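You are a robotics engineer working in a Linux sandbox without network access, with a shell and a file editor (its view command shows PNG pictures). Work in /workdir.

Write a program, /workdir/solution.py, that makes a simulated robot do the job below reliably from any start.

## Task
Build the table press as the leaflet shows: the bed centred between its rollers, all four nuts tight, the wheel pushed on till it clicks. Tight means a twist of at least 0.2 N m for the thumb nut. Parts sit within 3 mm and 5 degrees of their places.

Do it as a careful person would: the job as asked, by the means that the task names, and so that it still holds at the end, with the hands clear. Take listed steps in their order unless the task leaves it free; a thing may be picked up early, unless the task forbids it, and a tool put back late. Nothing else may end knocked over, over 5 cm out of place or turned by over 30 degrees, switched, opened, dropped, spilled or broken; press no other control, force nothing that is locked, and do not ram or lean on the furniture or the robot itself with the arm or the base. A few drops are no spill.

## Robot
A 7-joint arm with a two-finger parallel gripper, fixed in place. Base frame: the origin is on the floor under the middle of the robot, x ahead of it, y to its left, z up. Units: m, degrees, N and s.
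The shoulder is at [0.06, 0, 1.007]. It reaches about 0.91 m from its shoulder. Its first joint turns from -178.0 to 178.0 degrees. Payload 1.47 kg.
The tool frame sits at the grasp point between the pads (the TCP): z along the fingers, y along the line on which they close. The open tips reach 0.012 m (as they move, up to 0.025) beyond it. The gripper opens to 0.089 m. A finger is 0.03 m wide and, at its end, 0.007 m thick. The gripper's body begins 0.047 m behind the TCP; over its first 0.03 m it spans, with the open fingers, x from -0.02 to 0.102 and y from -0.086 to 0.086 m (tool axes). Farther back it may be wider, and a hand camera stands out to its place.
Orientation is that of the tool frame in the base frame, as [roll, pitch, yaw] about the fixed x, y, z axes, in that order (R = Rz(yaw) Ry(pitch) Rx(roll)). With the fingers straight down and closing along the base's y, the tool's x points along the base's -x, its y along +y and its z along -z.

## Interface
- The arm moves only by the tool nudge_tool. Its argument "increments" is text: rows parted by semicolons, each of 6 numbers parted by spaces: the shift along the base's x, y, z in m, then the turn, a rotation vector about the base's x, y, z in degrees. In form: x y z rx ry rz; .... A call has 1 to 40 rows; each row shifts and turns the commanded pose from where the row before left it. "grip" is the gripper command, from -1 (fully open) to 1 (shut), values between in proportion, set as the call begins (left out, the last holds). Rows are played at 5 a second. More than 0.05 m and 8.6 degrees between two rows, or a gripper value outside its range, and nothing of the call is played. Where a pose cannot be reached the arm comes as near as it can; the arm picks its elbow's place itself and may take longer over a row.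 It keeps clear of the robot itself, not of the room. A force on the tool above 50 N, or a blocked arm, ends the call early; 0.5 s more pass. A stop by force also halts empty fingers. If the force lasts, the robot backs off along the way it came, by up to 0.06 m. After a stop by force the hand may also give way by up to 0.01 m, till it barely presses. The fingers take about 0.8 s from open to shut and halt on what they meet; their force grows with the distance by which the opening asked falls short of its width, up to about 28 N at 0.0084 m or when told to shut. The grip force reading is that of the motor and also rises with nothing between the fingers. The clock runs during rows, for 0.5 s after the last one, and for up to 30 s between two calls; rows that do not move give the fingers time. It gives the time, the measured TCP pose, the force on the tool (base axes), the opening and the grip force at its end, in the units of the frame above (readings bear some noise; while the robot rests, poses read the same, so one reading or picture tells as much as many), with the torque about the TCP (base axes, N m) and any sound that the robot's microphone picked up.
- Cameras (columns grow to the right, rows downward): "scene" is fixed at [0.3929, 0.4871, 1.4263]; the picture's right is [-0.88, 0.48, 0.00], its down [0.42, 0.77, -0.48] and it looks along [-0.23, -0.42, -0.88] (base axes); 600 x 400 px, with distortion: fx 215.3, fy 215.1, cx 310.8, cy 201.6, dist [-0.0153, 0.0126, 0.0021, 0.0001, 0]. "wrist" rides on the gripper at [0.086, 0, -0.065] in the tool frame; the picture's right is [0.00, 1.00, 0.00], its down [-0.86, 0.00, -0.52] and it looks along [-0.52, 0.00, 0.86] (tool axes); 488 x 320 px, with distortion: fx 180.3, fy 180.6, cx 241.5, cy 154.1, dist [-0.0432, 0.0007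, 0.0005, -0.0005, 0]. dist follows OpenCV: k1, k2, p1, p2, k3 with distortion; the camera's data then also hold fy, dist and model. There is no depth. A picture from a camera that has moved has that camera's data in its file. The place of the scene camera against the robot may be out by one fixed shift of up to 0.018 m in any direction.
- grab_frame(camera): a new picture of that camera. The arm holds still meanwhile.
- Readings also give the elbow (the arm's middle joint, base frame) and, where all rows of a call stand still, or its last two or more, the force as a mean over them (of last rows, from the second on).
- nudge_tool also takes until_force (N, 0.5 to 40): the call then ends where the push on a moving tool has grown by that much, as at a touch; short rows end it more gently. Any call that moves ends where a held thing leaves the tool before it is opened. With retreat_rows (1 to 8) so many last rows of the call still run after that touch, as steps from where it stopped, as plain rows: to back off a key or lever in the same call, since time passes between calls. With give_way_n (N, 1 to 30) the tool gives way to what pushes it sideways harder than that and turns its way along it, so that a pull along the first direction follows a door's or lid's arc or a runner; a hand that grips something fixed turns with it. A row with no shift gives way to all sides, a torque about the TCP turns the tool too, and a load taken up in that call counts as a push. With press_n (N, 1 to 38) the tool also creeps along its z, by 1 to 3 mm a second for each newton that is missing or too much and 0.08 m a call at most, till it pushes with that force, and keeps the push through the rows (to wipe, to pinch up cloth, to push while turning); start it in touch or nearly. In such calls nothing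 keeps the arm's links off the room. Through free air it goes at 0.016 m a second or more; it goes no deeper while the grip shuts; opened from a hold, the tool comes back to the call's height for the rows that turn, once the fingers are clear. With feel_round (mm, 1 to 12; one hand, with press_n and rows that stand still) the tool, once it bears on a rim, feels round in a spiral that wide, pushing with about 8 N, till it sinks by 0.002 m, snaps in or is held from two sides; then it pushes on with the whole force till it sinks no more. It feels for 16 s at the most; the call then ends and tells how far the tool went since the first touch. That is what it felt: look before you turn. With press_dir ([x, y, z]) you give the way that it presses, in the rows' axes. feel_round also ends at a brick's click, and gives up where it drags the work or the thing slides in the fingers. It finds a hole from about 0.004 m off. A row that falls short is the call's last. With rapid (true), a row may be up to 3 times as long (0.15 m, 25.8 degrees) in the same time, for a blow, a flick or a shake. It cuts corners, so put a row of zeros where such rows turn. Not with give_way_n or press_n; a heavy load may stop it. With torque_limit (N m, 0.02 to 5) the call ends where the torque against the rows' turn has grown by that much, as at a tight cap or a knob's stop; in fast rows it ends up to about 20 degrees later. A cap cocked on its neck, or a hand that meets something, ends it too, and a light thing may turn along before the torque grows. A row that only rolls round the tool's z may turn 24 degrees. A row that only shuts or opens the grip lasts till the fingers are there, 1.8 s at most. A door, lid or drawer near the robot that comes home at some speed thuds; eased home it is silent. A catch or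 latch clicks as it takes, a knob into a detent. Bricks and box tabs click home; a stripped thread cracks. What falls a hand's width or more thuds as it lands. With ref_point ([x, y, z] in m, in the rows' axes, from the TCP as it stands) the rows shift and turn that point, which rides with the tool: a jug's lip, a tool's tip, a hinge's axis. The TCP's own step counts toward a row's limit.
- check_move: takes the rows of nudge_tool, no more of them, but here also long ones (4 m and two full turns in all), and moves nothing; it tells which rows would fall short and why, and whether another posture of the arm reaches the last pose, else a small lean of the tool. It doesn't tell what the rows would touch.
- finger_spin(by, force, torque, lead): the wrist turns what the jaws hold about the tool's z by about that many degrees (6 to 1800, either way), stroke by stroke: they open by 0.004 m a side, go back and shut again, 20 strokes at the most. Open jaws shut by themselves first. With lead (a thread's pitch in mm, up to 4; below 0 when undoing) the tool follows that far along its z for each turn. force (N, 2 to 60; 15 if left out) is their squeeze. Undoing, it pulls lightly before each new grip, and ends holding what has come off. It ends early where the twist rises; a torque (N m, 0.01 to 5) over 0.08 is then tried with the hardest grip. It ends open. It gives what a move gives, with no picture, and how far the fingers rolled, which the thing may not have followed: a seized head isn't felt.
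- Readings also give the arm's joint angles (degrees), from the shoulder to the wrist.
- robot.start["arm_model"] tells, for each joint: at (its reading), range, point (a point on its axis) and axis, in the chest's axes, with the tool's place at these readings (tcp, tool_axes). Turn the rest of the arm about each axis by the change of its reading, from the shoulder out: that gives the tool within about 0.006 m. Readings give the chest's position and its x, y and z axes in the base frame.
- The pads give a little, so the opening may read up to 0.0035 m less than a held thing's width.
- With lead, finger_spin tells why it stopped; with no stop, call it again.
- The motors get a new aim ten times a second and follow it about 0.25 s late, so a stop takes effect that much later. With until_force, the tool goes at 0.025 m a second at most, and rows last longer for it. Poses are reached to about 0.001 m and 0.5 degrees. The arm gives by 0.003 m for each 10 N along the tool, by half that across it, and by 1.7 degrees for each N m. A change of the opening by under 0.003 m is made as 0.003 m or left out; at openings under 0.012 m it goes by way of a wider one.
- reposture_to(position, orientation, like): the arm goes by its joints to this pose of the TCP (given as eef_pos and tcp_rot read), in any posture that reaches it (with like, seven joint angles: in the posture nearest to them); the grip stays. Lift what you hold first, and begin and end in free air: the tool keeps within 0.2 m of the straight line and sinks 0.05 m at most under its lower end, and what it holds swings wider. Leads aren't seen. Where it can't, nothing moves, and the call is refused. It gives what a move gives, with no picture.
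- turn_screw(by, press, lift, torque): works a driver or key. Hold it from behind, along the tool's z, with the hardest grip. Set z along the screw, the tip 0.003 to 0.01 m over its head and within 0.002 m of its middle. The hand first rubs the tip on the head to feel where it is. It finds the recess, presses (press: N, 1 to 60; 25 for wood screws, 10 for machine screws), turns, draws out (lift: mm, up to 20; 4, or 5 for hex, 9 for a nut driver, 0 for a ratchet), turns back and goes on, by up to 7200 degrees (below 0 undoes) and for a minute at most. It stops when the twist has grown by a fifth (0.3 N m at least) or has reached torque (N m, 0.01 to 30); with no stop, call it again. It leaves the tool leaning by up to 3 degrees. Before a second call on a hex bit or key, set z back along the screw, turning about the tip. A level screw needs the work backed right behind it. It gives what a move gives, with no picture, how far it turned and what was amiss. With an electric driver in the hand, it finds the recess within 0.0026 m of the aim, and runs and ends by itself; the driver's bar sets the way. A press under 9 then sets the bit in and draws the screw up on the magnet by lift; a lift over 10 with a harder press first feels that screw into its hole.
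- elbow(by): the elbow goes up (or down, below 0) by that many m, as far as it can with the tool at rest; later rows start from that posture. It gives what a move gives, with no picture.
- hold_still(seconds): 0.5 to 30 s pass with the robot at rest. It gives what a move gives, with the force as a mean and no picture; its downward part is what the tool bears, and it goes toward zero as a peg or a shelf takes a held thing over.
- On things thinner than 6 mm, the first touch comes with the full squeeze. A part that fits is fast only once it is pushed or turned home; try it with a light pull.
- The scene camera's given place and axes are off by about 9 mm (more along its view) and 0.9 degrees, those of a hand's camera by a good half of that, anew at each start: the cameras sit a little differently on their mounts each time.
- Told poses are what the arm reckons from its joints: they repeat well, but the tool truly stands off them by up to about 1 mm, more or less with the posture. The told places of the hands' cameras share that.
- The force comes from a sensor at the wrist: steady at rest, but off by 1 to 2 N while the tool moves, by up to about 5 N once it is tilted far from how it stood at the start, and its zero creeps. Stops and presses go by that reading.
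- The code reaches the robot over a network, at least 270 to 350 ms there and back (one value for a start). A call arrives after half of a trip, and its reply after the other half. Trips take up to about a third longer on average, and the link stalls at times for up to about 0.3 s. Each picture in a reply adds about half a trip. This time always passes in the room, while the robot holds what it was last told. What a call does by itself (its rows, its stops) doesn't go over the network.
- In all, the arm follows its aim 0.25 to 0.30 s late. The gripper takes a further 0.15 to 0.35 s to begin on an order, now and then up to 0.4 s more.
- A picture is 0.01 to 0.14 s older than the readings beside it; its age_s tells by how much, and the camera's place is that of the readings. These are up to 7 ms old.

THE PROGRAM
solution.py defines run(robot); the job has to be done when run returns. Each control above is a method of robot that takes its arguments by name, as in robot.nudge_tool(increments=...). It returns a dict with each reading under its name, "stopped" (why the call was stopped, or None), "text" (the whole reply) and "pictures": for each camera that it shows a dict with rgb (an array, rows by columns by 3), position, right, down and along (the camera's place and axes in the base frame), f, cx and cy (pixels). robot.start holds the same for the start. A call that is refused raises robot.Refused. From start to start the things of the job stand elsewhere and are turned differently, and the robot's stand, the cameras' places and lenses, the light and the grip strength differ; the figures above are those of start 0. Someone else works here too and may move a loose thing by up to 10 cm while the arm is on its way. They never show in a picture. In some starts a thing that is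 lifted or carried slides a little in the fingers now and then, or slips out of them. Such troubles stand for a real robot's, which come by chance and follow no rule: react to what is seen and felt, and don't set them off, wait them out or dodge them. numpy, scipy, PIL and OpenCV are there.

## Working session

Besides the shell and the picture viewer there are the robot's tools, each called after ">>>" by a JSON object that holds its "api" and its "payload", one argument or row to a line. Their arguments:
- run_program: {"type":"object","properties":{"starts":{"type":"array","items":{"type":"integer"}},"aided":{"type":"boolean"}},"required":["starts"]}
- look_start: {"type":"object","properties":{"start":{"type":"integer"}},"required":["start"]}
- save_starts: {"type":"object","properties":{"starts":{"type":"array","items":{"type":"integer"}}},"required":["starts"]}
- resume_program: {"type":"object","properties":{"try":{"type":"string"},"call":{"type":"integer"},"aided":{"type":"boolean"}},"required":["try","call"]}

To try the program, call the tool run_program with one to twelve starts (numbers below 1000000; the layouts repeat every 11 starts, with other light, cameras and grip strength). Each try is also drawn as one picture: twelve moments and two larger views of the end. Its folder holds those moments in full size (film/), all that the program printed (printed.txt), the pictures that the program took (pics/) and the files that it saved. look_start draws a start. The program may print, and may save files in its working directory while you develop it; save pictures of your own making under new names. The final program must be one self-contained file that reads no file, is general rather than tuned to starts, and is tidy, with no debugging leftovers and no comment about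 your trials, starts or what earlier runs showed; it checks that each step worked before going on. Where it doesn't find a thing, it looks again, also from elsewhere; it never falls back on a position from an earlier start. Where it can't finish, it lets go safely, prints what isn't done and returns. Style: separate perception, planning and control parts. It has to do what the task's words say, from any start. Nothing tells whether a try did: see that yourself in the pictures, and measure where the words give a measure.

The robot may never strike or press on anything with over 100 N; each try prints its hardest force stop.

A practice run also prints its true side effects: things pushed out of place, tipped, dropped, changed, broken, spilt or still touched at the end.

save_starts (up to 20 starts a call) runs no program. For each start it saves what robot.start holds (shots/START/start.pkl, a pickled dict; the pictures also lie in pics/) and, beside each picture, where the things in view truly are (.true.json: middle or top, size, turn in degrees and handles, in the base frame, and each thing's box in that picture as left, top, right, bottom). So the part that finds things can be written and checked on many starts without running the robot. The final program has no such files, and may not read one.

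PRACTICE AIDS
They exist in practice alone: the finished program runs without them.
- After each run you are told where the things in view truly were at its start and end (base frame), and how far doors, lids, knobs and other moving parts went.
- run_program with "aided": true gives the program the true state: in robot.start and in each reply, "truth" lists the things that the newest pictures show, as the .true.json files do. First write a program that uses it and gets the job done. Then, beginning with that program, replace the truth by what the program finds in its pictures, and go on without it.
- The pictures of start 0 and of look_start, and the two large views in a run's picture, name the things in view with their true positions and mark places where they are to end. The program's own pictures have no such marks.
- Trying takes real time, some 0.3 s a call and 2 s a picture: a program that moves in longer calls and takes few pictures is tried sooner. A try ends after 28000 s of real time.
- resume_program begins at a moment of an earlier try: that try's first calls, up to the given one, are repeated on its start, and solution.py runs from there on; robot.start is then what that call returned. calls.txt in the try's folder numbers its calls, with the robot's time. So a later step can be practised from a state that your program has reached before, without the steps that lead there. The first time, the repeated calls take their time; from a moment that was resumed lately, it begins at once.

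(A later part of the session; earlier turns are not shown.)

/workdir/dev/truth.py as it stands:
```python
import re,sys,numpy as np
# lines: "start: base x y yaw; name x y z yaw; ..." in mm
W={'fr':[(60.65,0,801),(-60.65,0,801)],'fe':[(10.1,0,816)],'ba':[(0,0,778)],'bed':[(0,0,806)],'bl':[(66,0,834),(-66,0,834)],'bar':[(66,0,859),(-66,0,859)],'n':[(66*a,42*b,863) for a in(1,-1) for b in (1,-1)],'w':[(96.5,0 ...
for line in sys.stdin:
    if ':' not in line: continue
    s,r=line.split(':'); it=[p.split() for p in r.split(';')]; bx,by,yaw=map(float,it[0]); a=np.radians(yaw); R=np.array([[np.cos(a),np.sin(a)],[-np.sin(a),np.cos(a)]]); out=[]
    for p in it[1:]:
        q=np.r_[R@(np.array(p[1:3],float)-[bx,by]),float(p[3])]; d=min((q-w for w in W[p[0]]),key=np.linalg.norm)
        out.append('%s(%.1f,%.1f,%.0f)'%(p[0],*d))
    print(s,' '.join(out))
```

```bash
cd /workdir/dev; cat src/d_fit.py; sed -n 264,316p src/f_plan.py
```

```text
# ---- fitting shapes to edges ----

@dataclass(eq=False)
class Body:
    """A shape being fitted. Its pose is in the room, or in the tool's frame while it is held."""
    shape: Shape
    pose: np.ndarray
    play: tuple = (10, 10, 10, 20, 20, 20)      # how far it may be off: mm and degrees, in those same axes
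    held: bool = False
    support: float = 0.0                        # the share of its outline that the pictures show
    count: int = 0                              # of so many outline points in view

    def __post_init__(self):
        self.expected = self.pose.copy()

    def pose_in(self, view):
        return view.tool @ self.pose if self.held else self.pose

    def pull(self):
        """Normal equations that hold it near the expected pose; what is held swivels about the fingertips."""
        pivot = carry(inverse(self.expected), PADS) if self.held else self.shape.middle
        return pull_towards(self.pose, self.expected, self.play, self.shape.middle, pivot, self.expected[:3, :3])


def visible_lines(shape, where, view, screen, margin):
    """A shape's edge points that a view shows: places, pixels, normals in the picture, outline flags."""
    points, along, outline, _ = shape.seen_lines(carry(inverse(where), view.eye))
    points, along = carry(where, points), along @ where[:3, :3].T
    pixels = view.project(points)
    keep = np.flatnonzero(view.inside(pixels, margin))
    lifted = points[keep] + unit(view.eye - points[keep]) * 0.8 * MM
    keep = keep[~(screen + view.hand).hide(lifted, view.eye)]
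    slope = view.project(points[keep] + along[keep] * 1e-5) - pixels[keep]
    return points[keep], pixels[keep], unit(slope)[:, ::-1] * [1, -1], outline[keep]


def pixel_gradient(view, points):
    """How the pixels of points change with their places: n x 2 x 3."""
    moved = view.project(points[:, None] + np.vstack([np.zeros(3), np.eye(3) * 1e-6]))
    return np.swapaxes(moved[:, 1:] - moved[:, :1], 1, 2) / 1e-6


class EdgeMatch:
    """Edge points of one body in one view, each with the picture's edges that lie near it."""

    def __init__(self, body, view, screen, reach):
        self.body, self.view, where = body, view, body.pose_in(view)
        points, self.pixels, self.normals, self.outline = visible_lines(body.shape, where, view, screen, reach + 2)
        self.local = carry(inverse(where), points)
        self.offsets, strengths = edges_across(view, self.pixels, self.normals, reach)
        self.trust = np.clip((strengths - 0.012) / 0.04, 0, 1) * (0.7 + 0.3 * np.minimum(strengths / 0.15, 1))

    def misses(self, tolerance):
        """For each point, how far the likeliest edge is off (pixels) and how much that counts."""
        points = carry(self.body.pose_in(self.view), self.local)
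        moved = ((self.view.project(points) - self.pixels) * self.normals).sum(1)
        miss = self.offsets - moved[:, None]
        weight = self.trust / (1 + (miss / tolerance) ** 2) ** 2
        rows, best = np.arange(len(miss)), weight.argmax(1)
        return points, miss[rows, best], weight[rows, best]

    def equations(self, tolerance):
        """Normal equations over the body's motion and the mount's, each in its own axes."""
        points, miss, weight = self.misses(tolerance)
        weight = weight * np.where(self.outline, 1, 0.5) / max(1.0, tolerance / 2) ** 2
        gradient = np.einsum('ni,nij->nj', self.normals, pixel_gradient(self.view, points))
        where, camera = self.body.pose_in(self.view), self.view.camera
        lever = points - carry(where, self.body.shape.middle)
        rows = np.c_[gradient @ where[:3, :3], np.cross(lever, gradient) @ where[:3, :3],
                     -gradient @ camera[:3, :3], -np.cross(points - camera[:3, 3], gradient) @ camera[:3, :3],
                     gradient, miss]
        full = rows.T @ (rows * weight[:, None])
        sight = carry(where, self.body.shape.middle) - camera[:3, 3]
        size_error = 0.3 * np.linalg.norm(sight) / (self.view.focal[0] * self.body.shape.radius)
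        doubt = np.eye(3) * (0.02 * MM if self.body.held else 0.25 * MM) ** 2 + np.outer(sight, sight) * size_error ** 2
        own = slice(12, 15)         # each view has an error of its own, from the arm and from blur
        full -= full[:, own] @ np.linalg.solve(full[own, own] + np.linalg.inv(doubt), full[own])
        return full[:12, :12], full[:12, -1]


def pull_towards(current, expected, play, middle=np.zeros(3), pivot=np.zeros(3), axes=np.eye(3)):
    """Normal equations, over a motion about the middle, for a play that is given at a pivot and in other axes."""
    back = inverse(current) @ expected
    effect = np.block([[axes, -axes @ np.cross(np.eye(3), pivot - middle)], [np.zeros((3, 3)), axes]])
    weight = effect.T @ np.diag(1 / np.r_[np.array(play[:3]) * MM, np.radians(play[3:])] ** 2) @ effect
    return weight, weight @ np.r_[carry(back, middle) - middle, rotation_vector(back)]


def fit(bodies, views, screen=Solids(), reaches=(6, 4, 2.5), calibrate=False):
    """Moves the bodies, and the camera on its mount if asked, till their edges meet the pictures'."""
    mount, size = views[0].mount, 6 * len(bodies) + 6
    for reach in reaches:
        matches = []
        for (k, body), view in itertools.product(enumerate(bodies), views):
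            others = joined(other.shape.solids.at(other.pose_in(view)) for other in bodies if other is not body)
            matches.append((k, EdgeMatch(body, view, screen + others + (Solids() if body.held else view.load), reach)))
        for tolerance in reach * np.array([0.7, 0.55, 0.4, 0.33]):
            lhs, rhs = np.zeros((size, size)), np.zeros(size)
            for k, match in matches:
                index = np.r_[6 * k:6 * k + 6, size - 6:size]
                a, b = match.equations(tolerance)
                lhs[np.ix_(index, index)] += a
                rhs[index] += b
            pulls = [body.pull() for body in bodies] + [pull_towards(mount.place, mount.told, (4, 4, 8, 0.4, 0.4, 0.4))]
            for k, (a, b) in enumerate(pulls):
                lhs[6 * k:6 * k + 6, 6 * k:6 * k + 6] += a
                rhs[6 * k:6 * k + 6] += b
            free = size if calibrate else size - 6
            steps = np.linalg.solve(lhs[:free, :free], rhs[:free]).reshape(-1, 6)
            for body, step in zip(bodies, steps):
                body.pose = body.pose @ twist(step, body.shape.middle)
            if calibrate:
                mount.place = mount.place @ twist(steps[-1])
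    for body in bodies:
        hits = np.concatenate([m.misses(1.6)[2][m.outline] for _, m in matches if m.body is body])
        body.count, body.support = len(hits), float(hits.sum() / (len(hits) + 8))
    return bodies


# ---- searching for a part's pose ----

def lying_poses(part, ups=None):
    """Every way in which a part can lie, with its middle over the origin and its underside at height zero."""
    poses = []
    for up in ups or part.ups:
        lying = aligning(up, Z) @ shift(-part.shape.middle)
        lying = shift(0, 0, part.shape.solids.at(lying).extent(-Z)) @ lying
        period = 360 // sum(angle_of(t[:3, :3] @ up, up) < 1 for t in part.alike)
        if part.round_about is not None and abs(part.round_about @ up) > 0.9:
            period = 1
        poses += [turn(Z, yaw) @ lying for yaw in np.arange(0, period, 7.5)]
    return poses


def outline_scores(shape, where, offsets, views, screen, tolerance, held=False):
    """How well edges in the views run along the shape's outline, for each of many shifts of one pose."""
    total, weight = np.zeros(len(offsets)), 15.0
    for view in views:
        points, pixels, normals, outline = visible_lines(shape, where, view, screen if held else screen + view.load, 2)
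        keep = np.flatnonzero(outline)
        keep = keep[::len(keep) // 90 + 1]
        if len(keep):
            blur = tolerance * view.focal[0] / np.linalg.norm(points.mean(0) - view.eye)
            places = pixels[keep] + np.einsum('nij,oj->oni', pixel_gradient(view, points[keep]), offsets)
            nx, ny = normals[keep].T
            total += (sample(view.edge_field(blur), places) * np.c_[nx * nx - ny * ny, 2 * nx * ny]).sum((1, 2))
            weight += len(keep)
    return total / weight


def fineness(part):
    """How far an edge may be off and still count in a search."""
    return max(0.055 * part.shape.radius, 1.2 * MM)


def best_outlined(part, poses, offsets, views, screen, keep):
    """Those few of some poses, each shifted by the best of some offsets, that the views' edges speak for most."""
    scores = [outline_scores(part.shape, where, offsets, views, screen, fineness(part)) for where in poses]
    order = sorted(range(len(poses)), key=lambda k: -scores[k].max())
    return distinct(part, (shift(offsets[scores[k].argmax()]) @ poses[k] for k in order), keep, 20)


def search(part, views, spot, window, screen, ups, keep):
    """The likeliest poses of a part that lies level on the bench or a board, within `window` of a spot."""
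    steps = spread(window + fineness(part), max(1.2 * fineness(part), window / 12))
    offsets = np.array([(x, y, h - part.heights[0]) for x in steps for y in steps for h in part.heights])
    poses = [shift(spot[0], spot[1], part.heights[0]) @ lying for lying in lying_poses(part, ups)]
    return best_outlined(part, poses, offsets, views, screen, keep)


def distinct(part, poses, count, degrees):
    """The first few poses that differ from each other by some angle, or by a shift of the same size."""
    arms = part.shape.radius * (np.eye(3) if part.round_about is None else part.round_about[None])
    marks, kept, taken = part.shape.middle + np.vstack([arms, -arms]), [], np.zeros((0, 2 * len(arms), 3))
    for where in poses:
        if (np.linalg.norm(taken - carry(where, marks), axis=-1).max(1) > np.radians(degrees) * part.shape.radius).all():
            kept.append(where)
            taken = np.concatenate([taken, [carry(where @ t, marks) for t in part.alike]])
        if len(kept) == count:
            break
    return kept


def nearest_alike(part, where, wanted):
    """The same placing of a part, described by the pose that is nearest to the wanted one."""
    options = [where @ t for t in part.alike]
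    if part.round_about is not None:
        options = [pose((aligning(wanted[:3, :3] @ part.round_about, t[:3, :3] @ part.round_about) @ wanted)[:3, :3], t[:3, 3])
                   for t in options]
    return min(options, key=lambda t: angle(t, wanted))


def mismatch(part, where, wanted):
    """How far (m, degrees) a part is from a pose."""
    where = nearest_alike(part, where, wanted)
    return float(np.linalg.norm(carry(where, part.shape.middle) - carry(wanted, part.shape.middle))), angle(where, wanted)
    shallow: np.ndarray         # a cost for a short bite
    lever: np.ndarray           # from the middle of the contact to the middle of the part
    span: np.ndarray            # of the contact

    def shallowest(self):
        """The grasp in the middle of the family, with the shortest bite."""
        axes = self.tools[0, :3, :3]
        places = self.tools[:, :3, 3] @ axes
        return pose(axes, axes @ [*places[:, :2].mean(0), places[:, 2].min()])


def opened(width, gap=4 * MM):
    return round(min(width + 2 * gap, WIDEST), 4)


def going_in(tools):
    """Poses along the hand's straight way in to each of some grasps."""
    return np.array([tools @ shift(0, 0, -back) for back in (0, 0.012, 0.03, BACK_OFF)])


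@functools.lru_cache(None)
def grasp_families(part):
    families, own = [], part.shape.solids.boxed()
    for hold, side, slant in itertools.product(part.holds, SIDES, np.arange(0, 360, 7.5 if part in (WHEEL, BLOCK) else 15)):
        ahead = turn(hold.axis, slant)[:3, :3] @ (X if hold.axis[2] else -Z)
        axes = np.c_[np.cross(side * hold.axis, ahead), side * hold.axis, ahead]
        spots = np.vstack([centre + list(itertools.product(*(spread(h, 1.5 * MM) for h in half * (hold.axis < 1))))
                           for centre, half in zip(hold.patch.centre, hold.patch.half)]) @ axes
        across, level, deep = spots.T
        rows = []
        for x, bite in itertools.product(across.mean() + ASIDE, BITES):
            under = np.abs(across - x) < 14 * MM
            tip = deep[under].min(initial=1) + bite
            touched = spots[under & (deep < tip - 1 * MM)]
            if len(touched) >= 6:
                tool = pose(axes, axes @ [x, level.mean(), tip - tip_reach(hold.width)])
                aside = (touched[:, 0].mean() - x) / (12 * MM)
                rows.append((tool, hold.cost + (5 * MM / bite) ** 2 + 0.3 * aside ** 2,
                             part.shape.centroid - axes @ touched.mean(0), np.linalg.norm(touched.std(0))))
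        tools, shallow, lever, span = (np.array(column) for column in zip(*rows))
        fits = room_left(hand(opened(hold.width)), going_in(tools), own, 0.003).reshape(4, -1).min(0) > NEAR_MISS
        fits &= room_left(hand(opened(hold.width, 1 * MM)), tools, own, 0.003) > 0.5 * MM
        if fits.any():
            families.append(GraspFamily(hold, tools[fits], shallow[fits], lever[fits], span[fits]))
    return families


def equal_poses(part, where, round_about=None):
    """All the poses, in steps of 15 degrees for what is round, that place a part as one pose does."""
    axis = part.round_about if round_about is None else round_about
    if axis is None:
        return np.array([where @ t for t in part.alike])
```

```bash
cd /workdir/dev; cp ../solution.py final_v1.py; grep -n -i -E "truth|pickle|open\(|debug|start [0-9]|trial" ../solution.py; md5sum ../solution.py
```

```text
c679b176a023b3987d086aae5cabd9bb  ../solution.py
```

>>> {"api": "run_program", "payload": {
  "starts": [37,27,39,29,30,31,43,44]
}}

```text
start 37: the program ran to its end; ended at 2486 s after 595 calls; force stops 0; side effects: none; picture: runs/031_start37/film.png
truly, at the start (base frame, m): press base middle [0.47, 0.348, 0.805], turned -122.0 degrees; side frame middle [0.029, 0.584, 0.785], turned -11.0 degrees; side frame middle [0.073, 0.696, 0.785], turned 47.0 degrees; bare roller middle [0.524, 0.076, 0.764], turned 45.0 degrees; felted roller middle [0.581, 0.119, 0.764], turned 45.0 degrees; press bed middle [0.247, 0.531, 0.772], turned -45.0 degrees; bearing block middle [0.582, 0.271, 0.759], turned -131.0 degrees; bridge bar middle [0.264, 0.407, 0.761], turned -45.0 degrees; bearing block middle [0.824, 0.332, 0.751], turned 110.0 degrees; bridge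 bar middle [0.391, 0.486, 0.758], turned 120.0 degrees; thumb nut middle [0.663, 0.25, 0.755], turned -45.0 degrees; thumb nut middle [0.609, 0.197, 0.755], turned -45.0 degrees; thumb nut middle [0.651, 0.139, 0.755], turned -45.0 degrees; thumb nut middle [0.7, 0.089, 0.755], turned -45.0 degrees; star wheel middle [0.735, 0.173, 0.765], turned -45.0 degrees
truly, at the end (base frame, m): press base middle [0.47, 0.348, 0.805], turned -122.0 degrees; side frame middle [0.502, 0.399, 0.801], turned -122.0 degrees; side frame middle [0.438, 0.296, 0.801], turned 58.0 degrees; bare roller middle [0.471, 0.348, 0.778], turned 148.0 degrees; felted roller middle [0.465, 0.34, 0.816], turned -32.0 degrees; press bed middle [0.47, 0.348, 0.806], turned -122.0 degrees; bearing block middle [0.505, 0.404, 0.834], turned -122.0 degrees; bridge bar middle [0.435, 0.292, 0.859], turned -122.0 degrees; bearing block middle [0.435, 0.292, 0.834], turned -122.0 degrees; bridge bar middle [0.504, 0.403, 0.859], turned 58.0 degrees; thumb nut middle [0.4, 0.314, 0.863], turned -105.0 degrees; thumb nut middle [0.471, 0.269, 0.863], turned -134.0 degrees; thumb nut middle [0.541, 0.381, 0.863], turned -106.0 degrees; thumb nut middle [0.47, 0.426, 0.863], turned -118.0 degrees; star wheel middle [0.419, 0.266, 0.816], turned 148.0 degrees; roller board middle [0.62, 0.144, 0.747], turned -45.0 degrees
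The press is built.

start 27: the program ran to its end; ended at 3376 s after 838 calls; force stops 0; side effects: none; picture: runs/031_start27/film.png
truly, at the start (base frame, m): press base middle [0.454, 0.394, 0.805], turned -142.0 degrees; side frame middle [0.037, 0.673, 0.789], turned -176.0 degrees; side frame middle [0.217, 0.778, 0.791], turned 115.0 degrees; bare roller middle [0.489, 0.112, 0.764], turned 45.0 degrees; felted roller middle [0.546, 0.154, 0.764], turned 45.0 degrees; press bed middle [0.194, 0.564, 0.772], turned -44.0 degrees; bearing block middle [0.639, 0.046, 0.759], turned 128.0 degrees; bridge bar middle [0.214, 0.441, 0.761], turned -44.0 degrees; bearing block middle [0.731, 0.366, 0.751], turned -137.0 degrees; bridge bar middle [0.34, 0.532, 0.76], turned 6.0 degrees; thumb nut middle [0.621, 0.267, 0.755], turned 75.0 degrees; thumb nut middle [0.574, 0.232, 0.755], turned -45.0 degrees; thumb nut middle [0.615, 0.174, 0.755], turned -45.0 degrees; thumb nut middle [0.665, 0.125, 0.755], turned -45.0 degrees; star wheel middle [0.699, 0.209, 0.765], turned -45.0 degrees; frame board middle [0.185, 0.572, 0.753], turned -44.0 degrees
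truly, at the end (base frame, m): press base middle [0.454, 0.394, 0.805], turned -142.0 degrees; side frame middle [0.407, 0.357, 0.801], turned 38.0 degrees; side frame middle [0.502, 0.432, 0.801], turned -142.0 degrees; felted roller middle [0.448, 0.389, 0.816], turned -52.0 degrees; press bed middle [0.454, 0.394, 0.806], turned -142.0 degrees; bearing block middle [0.403, 0.354, 0.834], turned -142.0 degrees; bridge bar middle [0.402, 0.354, 0.859], turned -142.0 degrees; bearing block middle [0.507, 0.435, 0.834], turned -142.0 degrees; bridge bar middle [0.505, 0.435, 0.859], turned 38.0 degrees; thumb nut middle [0.376, 0.387, 0.863], turned -154.0 degrees; thumb nut middle [0.428, 0.321, 0.863], turned -144.0 degrees; thumb nut middle [0.532, 0.402, 0.863], turned -38.0 degrees; thumb nut middle [0.48, 0.468, 0.863], turned 37.0 degrees; star wheel middle [0.378, 0.335, 0.816], turned -52.0 degrees; roller board middle [0.585, 0.179, 0.747], turned -45.0 degrees
Setback: no grasp suits the bare roller.
Setback: the bare roller has been moved.
The press is built.

start 39: the program ran to its end; ended at 2916 s after 720 calls; force stops 0; side effects: none; picture: runs/031_start39/film.png
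truly, at the start (base frame, m): press base middle [0.376, 0.379, 0.805], turned 9.0 degrees; side frame middle [0.039, 0.698, 0.785], turned -37.0 degrees; side frame middle [0.163, 0.767, 0.79], turned 7.0 degrees; bare roller middle [0.454, 0.076, 0.764], turned 45.0 degrees; felted roller middle [0.51, 0.119, 0.764], turned 45.0 degrees; press bed middle [0.176, 0.531, 0.772], turned -45.0 degrees; bearing block middle [0.484, 0.287, 0.752], turned 102.0 degrees; bridge bar middle [0.146, 0.343, 0.761], turned -31.0 degrees; bearing block middle [0.655, 0.335, 0.751], turned -96.0 degrees; bridge bar middle [0.3, 0.513, 0.761], turned -45.0 degrees; thumb nut middle [0.592, 0.25, 0.755], turned -45.0 degrees; thumb nut middle [0.531, 0.203, 0.755], turned 42.0 degrees; thumb nut middle [0.58, 0.139, 0.755], turned -45.0 degrees; thumb nut middle [0.629, 0.089, 0.755], turned -45.0 degrees; star wheel middle [0.655, 0.178, 0.765], turned 69.0 degrees; roller board middle [0.549, 0.144, 0.747], turned -45.0 degrees
truly, at the end (base frame, m): press base middle [0.376, 0.379, 0.805], turned 9.0 degrees; side frame middle [0.436, 0.389, 0.801], turned -171.0 degrees; side frame middle [0.317, 0.37, 0.801], turned 9.0 degrees; felted roller middle [0.385, 0.381, 0.816], turned -81.0 degrees; press bed middle [0.377, 0.379, 0.806], turned -171.0 degrees; bearing block middle [0.311, 0.369, 0.834], turned -171.0 degrees; bridge bar middle [0.441, 0.39, 0.859], turned 8.0 degrees; bearing block middle [0.441, 0.39, 0.834], turned 9.0 degrees; bridge bar middle [0.312, 0.369, 0.859], turned 9.0 degrees; thumb nut middle [0.448, 0.348, 0.863], turned 50.0 degrees; thumb nut middle [0.435, 0.431, 0.863], turned 164.0 degrees; thumb nut middle [0.304, 0.411, 0.863], turned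 13.0 degrees; thumb nut middle [0.317, 0.328, 0.863], turned -55.0 degrees; star wheel middle [0.472, 0.395, 0.816], turned 99.0 degrees; roller board middle [0.549, 0.144, 0.747], turned -45.0 degrees; press leaflet middle [0.538, 0.583, 0.873], turned -44.0 degrees
Setback: the fingers missed the bearing block.
Setback: the thumb nut slipped out of the fingers.
Setback: the star wheel slipped out of the fingers.
The press is built.

start 29: the program ran to its end; ended at 3422 s after 885 calls; force stops 0; side effects: none; picture: runs/031_start29/film.png
truly, at the start (base frame, m): press base middle [0.372, 0.358, 0.805], turned 41.0 degrees; side frame middle [-0.052, 0.589, 0.785], turned -101.0 degrees; side frame middle [0.131, 0.833, 0.785], turned 124.0 degrees; bare roller middle [0.437, 0.082, 0.764], turned 44.0 degrees; felted roller middle [0.495, 0.124, 0.764], turned 44.0 degrees; press bed middle [0.176, 0.531, 0.772], turned -45.0 degrees; bearing block middle [0.52, 0.25, 0.759], turned -3.0 degrees; bridge bar middle [0.142, 0.315, 0.748], turned -126.0 degrees; bearing block middle [0.709, 0.357, 0.751], turned -56.0 degrees; bridge bar middle [0.329, 0.528, 0.761], turned 120.0 degrees; thumb nut middle [0.578, 0.253, 0.755], turned -46.0 degrees; thumb nut middle [0.527, 0.177, 0.755], turned 56.0 degrees; thumb nut middle [0.582, 0.132, 0.755], turned 43.0 degrees; thumb nut middle [0.613, 0.092, 0.755], turned -46.0 degrees; star wheel middle [0.649, 0.176, 0.765], turned -46.0 degrees; press leaflet middle [0.526, 0.572, 0.873], turned -44.0 degrees
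truly, at the end (base frame, m): press base middle [0.345, 0.33, 0.805], turned 17.0 degrees; side frame middle [0.288, 0.312, 0.801], turned 17.0 degrees; side frame middle [0.403, 0.347, 0.801], turned -163.0 degrees; felted roller middle [0.354, 0.332, 0.816], turned -73.0 degrees; press bed middle [0.346, 0.329, 0.806], turned -163.0 degrees; bearing block middle [0.282, 0.31, 0.834], turned 17.0 degrees; bridge bar middle [0.409, 0.349, 0.859], turned 17.0 degrees; bearing block middle [0.408, 0.348, 0.834], turned -163.0 degrees; bridge bar middle [0.283, 0.31, 0.859], turned -163.0 degrees; thumb nut middle [0.421, 0.309, 0.863], turned 2.0 degrees; thumb nut middle [0.396, 0.389, 0.863], turned 145.0 degrees; thumb nut middle [0.27, 0.35, 0.863], turned 157.0 degrees; thumb nut middle [0.295, 0.27, 0.863], turned 49.0 degrees; star wheel middle [0.438, 0.357, 0.816], turned 107.0 degrees; roller board middle [0.534, 0.148, 0.747], turned -46.0 degrees; press leaflet middle [0.526, 0.572, 0.873], turned -44.0 degrees
Setback: the side frame is not to be seen on its seat.
Setback: the bearing block slipped out of the fingers.
Setback: the bridge bar slipped out of the fingers.
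Setback: the bridge bar does not go on to its seat.
The press is built.

start 30: the program ran to its end; ended at 2538 s after 626 calls; force stops 0; side effects: none; picture: runs/031_start30/film.png
truly, at the start (base frame, m): press base middle [0.499, 0.431, 0.805], turned -134.0 degrees; side frame middle [0.037, 0.66, 0.785], turned -124.0 degrees; side frame middle [0.189, 0.656, 0.793], turned 98.0 degrees; bare roller middle [0.548, 0.118, 0.764], turned 44.0 degrees; felted roller middle [0.605, 0.16, 0.764], turned 44.0 degrees; press bed middle [0.28, 0.561, 0.772], turned -46.0 degrees; bearing block middle [0.637, 0.021, 0.759], turned -70.0 degrees; bridge bar middle [0.285, 0.403, 0.761], turned 124.0 degrees; bearing block middle [0.774, 0.407, 0.751], turned -5.0 degrees; bridge bar middle [0.403, 0.541, 0.761], turned -46.0 degrees; thumb nut middle [0.688, 0.29, 0.755], turned -46.0 degrees; thumb nut middle [0.635, 0.237, 0.755], turned -46.0 degrees; thumb nut middle [0.675, 0.179, 0.755], turned -46.0 degrees; thumb nut middle [0.724, 0.129, 0.755], turned -46.0 degrees; star wheel middle [0.759, 0.212, 0.765], turned -46.0 degrees
truly, at the end (base frame, m): press base middle [0.499, 0.431, 0.805], turned -134.0 degrees; side frame middle [0.457, 0.387, 0.801], turned 46.0 degrees; side frame middle [0.541, 0.475, 0.801], turned -134.0 degrees; felted roller middle [0.493, 0.425, 0.816], turned -44.0 degrees; press bed middle [0.498, 0.431, 0.806], turned -134.0 degrees; bearing block middle [0.453, 0.383, 0.834], turned 46.0 degrees; bridge bar middle [0.452, 0.384, 0.859], turned 46.0 degrees; bearing block middle [0.545, 0.479, 0.834], turned -134.0 degrees; bridge bar middle [0.544, 0.479, 0.859], turned -134.0 degrees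; thumb nut middle [0.515, 0.508, 0.863], turned 70.0 degrees; thumb nut middle [0.483, 0.354, 0.863], turned 60.0 degrees; thumb nut middle [0.423, 0.413, 0.863], turned 94.0 degrees; thumb nut middle [0.575, 0.449, 0.863], turned 78.0 degrees; star wheel middle [0.432, 0.362, 0.816], turned 136.0 degrees; roller board middle [0.644, 0.184, 0.747], turned -46.0 degrees
Setback: the thumb nut has been moved.
The press is built.

start 31: the program ran to its end; ended at 2442 s after 601 calls; force stops 0; side effects: none; picture: runs/031_start31/film.png
truly, at the start (base frame, m): press base middle [0.44, 0.444, 0.805], turned -145.0 degrees; side frame middle [0.1, 0.587, 0.793], turned -39.0 degrees; side frame middle [0.108, 0.747, 0.785], turned 109.0 degrees; bare roller middle [0.513, 0.142, 0.764], turned 48.0 degrees; felted roller middle [0.568, 0.188, 0.764], turned 48.0 degrees; press bed middle [0.247, 0.602, 0.772], turned -45.0 degrees; bearing block middle [0.44, 0.266, 0.751], turned -115.0 degrees; bridge bar middle [0.214, 0.44, 0.761], turned 146.0 degrees; bearing block middle [0.643, 0.383, 0.759], turned -146.0 degrees; bridge bar middle [0.371, 0.584, 0.761], turned -45.0 degrees; thumb nut middle [0.642, 0.323, 0.755], turned -42.0 degrees; thumb nut middle [0.592, 0.267, 0.755], turned -42.0 degrees; thumb nut middle [0.636, 0.212, 0.755], turned -42.0 degrees; thumb nut middle [0.688, 0.165, 0.755], turned -42.0 degrees; star wheel middle [0.718, 0.251, 0.765], turned -42.0 degrees; roller board middle [0.605, 0.215, 0.747], turned -42.0 degrees
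truly, at the end (base frame, m): press base middle [0.44, 0.444, 0.805], turned -145.0 degrees; side frame middle [0.49, 0.478, 0.801], turned -145.0 degrees; side frame middle [0.391, 0.409, 0.801], turned 35.0 degrees; felted roller middle [0.433, 0.439, 0.816], turned -55.0 degrees; press bed middle [0.44, 0.443, 0.806], turned -145.0 degrees; bearing block middle [0.495, 0.481, 0.834], turned -145.0 degrees; bridge bar middle [0.385, 0.407, 0.859], turned -145.0 degrees; bearing block middle [0.387, 0.406, 0.834], turned -145.0 degrees; bridge bar middle [0.495, 0.482, 0.859], turned 34.0 degrees; thumb nut middle [0.362, 0.441, 0.863], turned 67.0 degrees; thumb nut middle [0.41, 0.372, 0.863], turned -106.0 degrees; thumb nut middle [0.518, 0.447, 0.863], turned 93.0 degrees; thumb nut middle [0.471, 0.516, 0.863], turned 144.0 degrees; star wheel middle [0.361, 0.388, 0.816], turned -55.0 degrees; roller board middle [0.605, 0.215, 0.747], turned -42.0 degrees
Setback: the bearing block is off its seat.
The press is built.

start 43: the program ran to its end; ended at 2625 s after 645 calls; force stops 0; side effects: none; picture: runs/031_start43/film.png
truly, at the start (base frame, m): press base middle [0.463, 0.319, 0.805], turned -44.0 degrees; side frame middle [0.256, 0.622, 0.793], turned -23.0 degrees; side frame middle [0.102, 0.634, 0.785], turned 144.0 degrees; bare roller middle [0.524, 0.006, 0.764], turned 45.0 degrees; felted roller middle [0.581, 0.048, 0.764], turned 45.0 degrees; press bed middle [0.241, 0.448, 0.772], turned -42.0 degrees; bearing block middle [0.565, 0.171, 0.759], turned -45.0 degrees; bridge bar middle [0.266, 0.293, 0.761], turned -58.0 degrees; bearing block middle [0.834, 0.162, 0.751], turned -149.0 degrees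; bridge bar middle [0.406, 0.492, 0.761], turned -147.0 degrees; thumb nut middle [0.663, 0.179, 0.755], turned -45.0 degrees; thumb nut middle [0.61, 0.126, 0.755], turned -45.0 degrees; thumb nut middle [0.651, 0.068, 0.755], turned -45.0 degrees; thumb nut middle [0.719, 0.015, 0.755], turned -16.0 degrees; star wheel middle [0.735, 0.103, 0.765], turned -45.0 degrees; roller board middle [0.62, 0.073, 0.747], turned -45.0 degrees
truly, at the end (base frame, m): press base middle [0.463, 0.319, 0.805], turned -44.0 degrees; side frame middle [0.419, 0.36, 0.801], turned -43.0 degrees; side frame middle [0.507, 0.277, 0.801], turned 137.0 degrees; felted roller middle [0.47, 0.313, 0.816], turned -133.0 degrees; press bed middle [0.462, 0.318, 0.806], turned -43.0 degrees; bearing block middle [0.415, 0.364, 0.834], turned -43.0 degrees; bridge bar middle [0.511, 0.273, 0.859], turned -44.0 degrees; bearing block middle [0.511, 0.274, 0.834], turned 137.0 degrees; bridge bar middle [0.416, 0.364, 0.859], turned 136.0 degrees; thumb nut middle [0.482, 0.243, 0.863], turned -49.0 degrees; thumb nut middle [0.54, 0.304, 0.863], turned -25.0 degrees; thumb nut middle [0.444, 0.395, 0.863], turned -33.0 degrees; thumb nut middle [0.386, 0.334, 0.863], turned 87.0 degrees; star wheel middle [0.533, 0.253, 0.816], turned 59.0 degrees; frame board middle [0.232, 0.456, 0.753], turned -42.0 degrees; roller board middle [0.62, 0.073, 0.747], turned -45.0 degrees
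The press is built.

start 44: the program ran to its end; ended at 2466 s after 620 calls; force stops 0; side effects: none; picture: runs/031_start44/film.png
truly, at the start (base frame, m): press base middle [0.414, 0.412, 0.805], turned -10.0 degrees; side frame middle [-0.025, 0.656, 0.785], turned 106.0 degrees; side frame middle [0.191, 0.697, 0.793], turned 138.0 degrees; bare roller middle [0.467, 0.104, 0.764], turned 46.0 degrees; felted roller middle [0.523, 0.147, 0.764], turned 46.0 degrees; press bed middle [0.211, 0.566, 0.772], turned -45.0 degrees; bearing block middle [0.39, 0.186, 0.759], turned 180.0 degrees; bridge bar middle [0.042, 0.528, 0.761], turned 25.0 degrees; bearing block middle [0.684, 0.336, 0.751], turned 110.0 degrees; bridge bar middle [0.335, 0.549, 0.761], turned -45.0 degrees; thumb nut middle [0.603, 0.278, 0.755], turned -44.0 degrees; thumb nut middle [0.551, 0.225, 0.755], turned -44.0 degrees; thumb nut middle [0.592, 0.167, 0.755], turned -44.0 degrees; thumb nut middle [0.642, 0.118, 0.755], turned -44.0 degrees; star wheel middle [0.676, 0.203, 0.765], turned -44.0 degrees; frame board middle [0.203, 0.575, 0.753], turned -45.0 degrees
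truly, at the end (base frame, m): press base middle [0.414, 0.412, 0.805], turned -10.0 degrees; side frame middle [0.475, 0.401, 0.801], turned 170.0 degrees; side frame middle [0.356, 0.422, 0.801], turned -10.0 degrees; felted roller middle [0.424, 0.41, 0.816], turned 80.0 degrees; press bed middle [0.415, 0.411, 0.806], turned 170.0 degrees; bearing block middle [0.35, 0.423, 0.834], turned 170.0 degrees; bridge bar middle [0.48, 0.399, 0.859], turned -10.0 degrees; bearing block middle [0.48, 0.4, 0.834], turned 170.0 degrees; bridge bar middle [0.35, 0.424, 0.859], turned -10.0 degrees; thumb nut middle [0.487, 0.441, 0.863], turned -4.0 degrees; thumb nut middle [0.472, 0.359, 0.863], turned 154.0 degrees; thumb nut middle [0.357, 0.465, 0.863], turned 128.0 degrees; thumb nut middle [0.342, 0.382, 0.863], turned 34.0 degrees; star wheel middle [0.51, 0.394, 0.816], turned 80.0 degrees; roller board middle [0.562, 0.172, 0.747], turned -44.0 degrees
The press is built.
```

```bash
cd /workdir/dev; python3 truth.py <<'E'
37: 470 348 -122; fr 502 399 801; fr 438 296 801; ba 471 348 778; fe 465 340 816; bed 470 348 806; bl 505 404 834; bl 435 292 834; bar 435 292 859; bar 504 403 859; n 400 314 863; n 471 269 863; n 541 381 863; n 470 426 863; w 419 266 816
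27: 454 394 -142; fr 407 357 801; fr 502 432 801; fe 448 389 816; bed 454 394 806; bl 403 354 834; bl 507 435 834; bar 402 354 859; bar 505 435 859; n 376 387 863; n 428 321 863; n 532 402 863; n 480 468 863; w 378 335 816
39: 376 379 9; fr 436 389 801; fr 317 370 801; fe 385 381 816; bed 377 379 806; bl 311 369 834; bl 441 390 834; bar 441 390 859; bar 312 369 859; n 448 348 863; n 435 431 863; n 304 411 863; n 317 328 863; w 472 395 816
29: 345 330 17; fr 288 312 801; fr 403 347 801; fe 354 332 816; bed 346 329 806; bl 282 310 834; bl 408 348 834; bar 409 349 859; bar 283 310 859; n 421 309 863; n 396 389 863; n 270 350 863; n 295 270 863; w 438 357 816
30: 499 431 -134; fr 457 387 801; fr 541 475 801; fe 493 425 816; bed 498 431 806; bl 453 383 834; bl 545 479 834; bar 452 384 859; bar 544 479 859; n 515 508 863; n 483 354 863; n 423 413 863; n 575 449 863; w 432 362 816
31: 440 444 -145; fr 490 478 801; fr 391 409 801; fe 433 439 816; bed 440 443 806; bl 495 481 834; bl 387 406 834; bar 385 407 859; bar 495 482 859; n 362 441 863; n 410 372 863; n 518 447 863; n 471 516 863; w 361 388 816
43: 463 319 -44; fr 419 360 801; fr 507 277 801; fe 470 313 816; bed 462 318 806; bl 415 364 834; bl 511 274 834; bar 511 273 859; bar 416 364 859; n 482 243 863; n 540 304 863; n 444 395 863; n 386 334 863; w 533 253 816
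44: 414 412 -10; fr 475 401 801; fr 356 422 801; fe 424 410 816; bed 415 411 806; bl 350 423 834; bl 480 400 834; bar 480 399 859; bar 350 424 859; n 487 441 863; n 472 359 863; n 357 465 863; n 342 382 863; w 510 394 816
E
ls ../runs/031_start29; head -5 ../runs/031_start29/calls.txt; tail -5 ../runs/031_start29/calls.txt
```

```text
37 fr(0.4,0.1,0) fr(0.4,0.4,0) ba(-0.5,0.8,0) fe(-0.7,-0.0,0) bed(0.0,0.0,0) bl(-0.0,0.0,0) bl(0.0,-0.0,0) bar(0.0,-0.0,0) bar(1.3,-0.3,0) n(-0.1,0.7,0) n(0.5,0.7,0) n(0.4,0.7,0) n(-0.1,0.7,0) w(0.1,0.2,0)
27 fr(-0.8,0.2,0) fr(-0.6,-0.4,0) fe(-2.3,0.2,0) bed(0.0,0.0,0) bl(-1.2,0.1,0) bl(-1.0,0.3,0) bar(-0.4,-0.5,0) bar(0.6,-0.9,0) n(-0.2,-0.5,0) n(-0.6,-0.5,0) n(-0.4,-0.3,0) n(-0.0,-0.3,0) w(-0.3,-0.3,0)
39 fr(0.2,0.5,0) fr(1.0,0.3,0) fe(-0.9,0.6,0) bed(1.0,-0.2,0) bl(0.2,0.3,0) bl(-0.1,0.7,0) bar(-0.1,0.7,0) bar(1.2,0.1,0) n(0.3,0.1,0) n(0.4,0.1,0) n(-0.1,0.9,0) n(-0.3,0.9,0) w(0.8,0.8,0)
29 fr(0.9,-0.5,0) fr(-0.2,-0.7,0) fe(-0.9,-0.7,0) bed(0.7,-1.2,0) bl(-0.1,-0.7,0) bl(-0.5,-1.2,0) bar(0.8,-0.5,0) bar(0.9,-1.0,0) n(0.5,-0.3,0) n(0.0,-0.5,0) n(0.1,-0.9,0) n(0.6,-0.8,0) w(0.3,-1.4,0)
30 fr(0.2,0.4,0) fr(-0.2,-0.4,0) fe(-1.6,-0.1,0) bed(0.7,-0.7,0) bl(0.5,0.3,0) bl(-0.5,-0.3,0) bar(0.5,-1.2,0) bar(0.2,-1.0,0) n(-0.5,0.0,0) n(0.5,-0.0,0) n(-0.3,-0.2,0) n(0.3,0.2,0) w(-0.3,-0.3,0)
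31 fr(0.2,0.8,0) fr(-0.4,0.6,0) fe(-1.5,0.1,0) bed(0.6,0.8,0) bl(-0.3,1.2,0) bl(-0.8,0.7,0) bar(0.3,-1.2,0) bar(-0.8,0.4,0) n(-0.4,-0.3,0) n(-0.1,-0.2,0) n(0.4,0.3,0) n(-0.7,0.8,0) w(0.3,0.6,0)
43 fr(0.5,-1.1,0) fr(0.2,0.4,0) fe(-0.9,0.5,0) bed(-0.0,-1.4,0) bl(0.2,-1.0,0) bl(-0.2,1.0,0) bar(0.5,0.3,0) bar(0.9,-0.3,0) n(0.5,0.5,0) n(-0.2,0.7,0) n(-0.5,-0.5,0) n(0.2,-0.7,0) w(-0.3,1.1,0)
44 fr(1.3,-0.2,0) fr(1.8,-0.2,0) fe(0.1,-0.2,0) bed(1.2,-0.8,0) bl(1.1,-0.3,0) bl(1.1,-0.4,0) bar(1.3,-1.3,0) bar(0.9,0.7,0) n(0.9,-0.8,0) n(0.3,-0.1,0) n(0.7,0.3,0) n(0.3,-0.0,0) w(1.2,-1.1,0)
calls.txt
film
film.png
pics
printed.txt
solution.py
1 3.3 s reposture_to
2 5.1 s nudge_tool
3 5.5 s grab_frame
4 8.7 s nudge_tool
5 9.2 s grab_frame
881 3411.4 s nudge_tool
882 3411.8 s grab_frame
883 3415.4 s nudge_tool
884 3415.7 s grab_frame
885 3421.5 s nudge_tool
```

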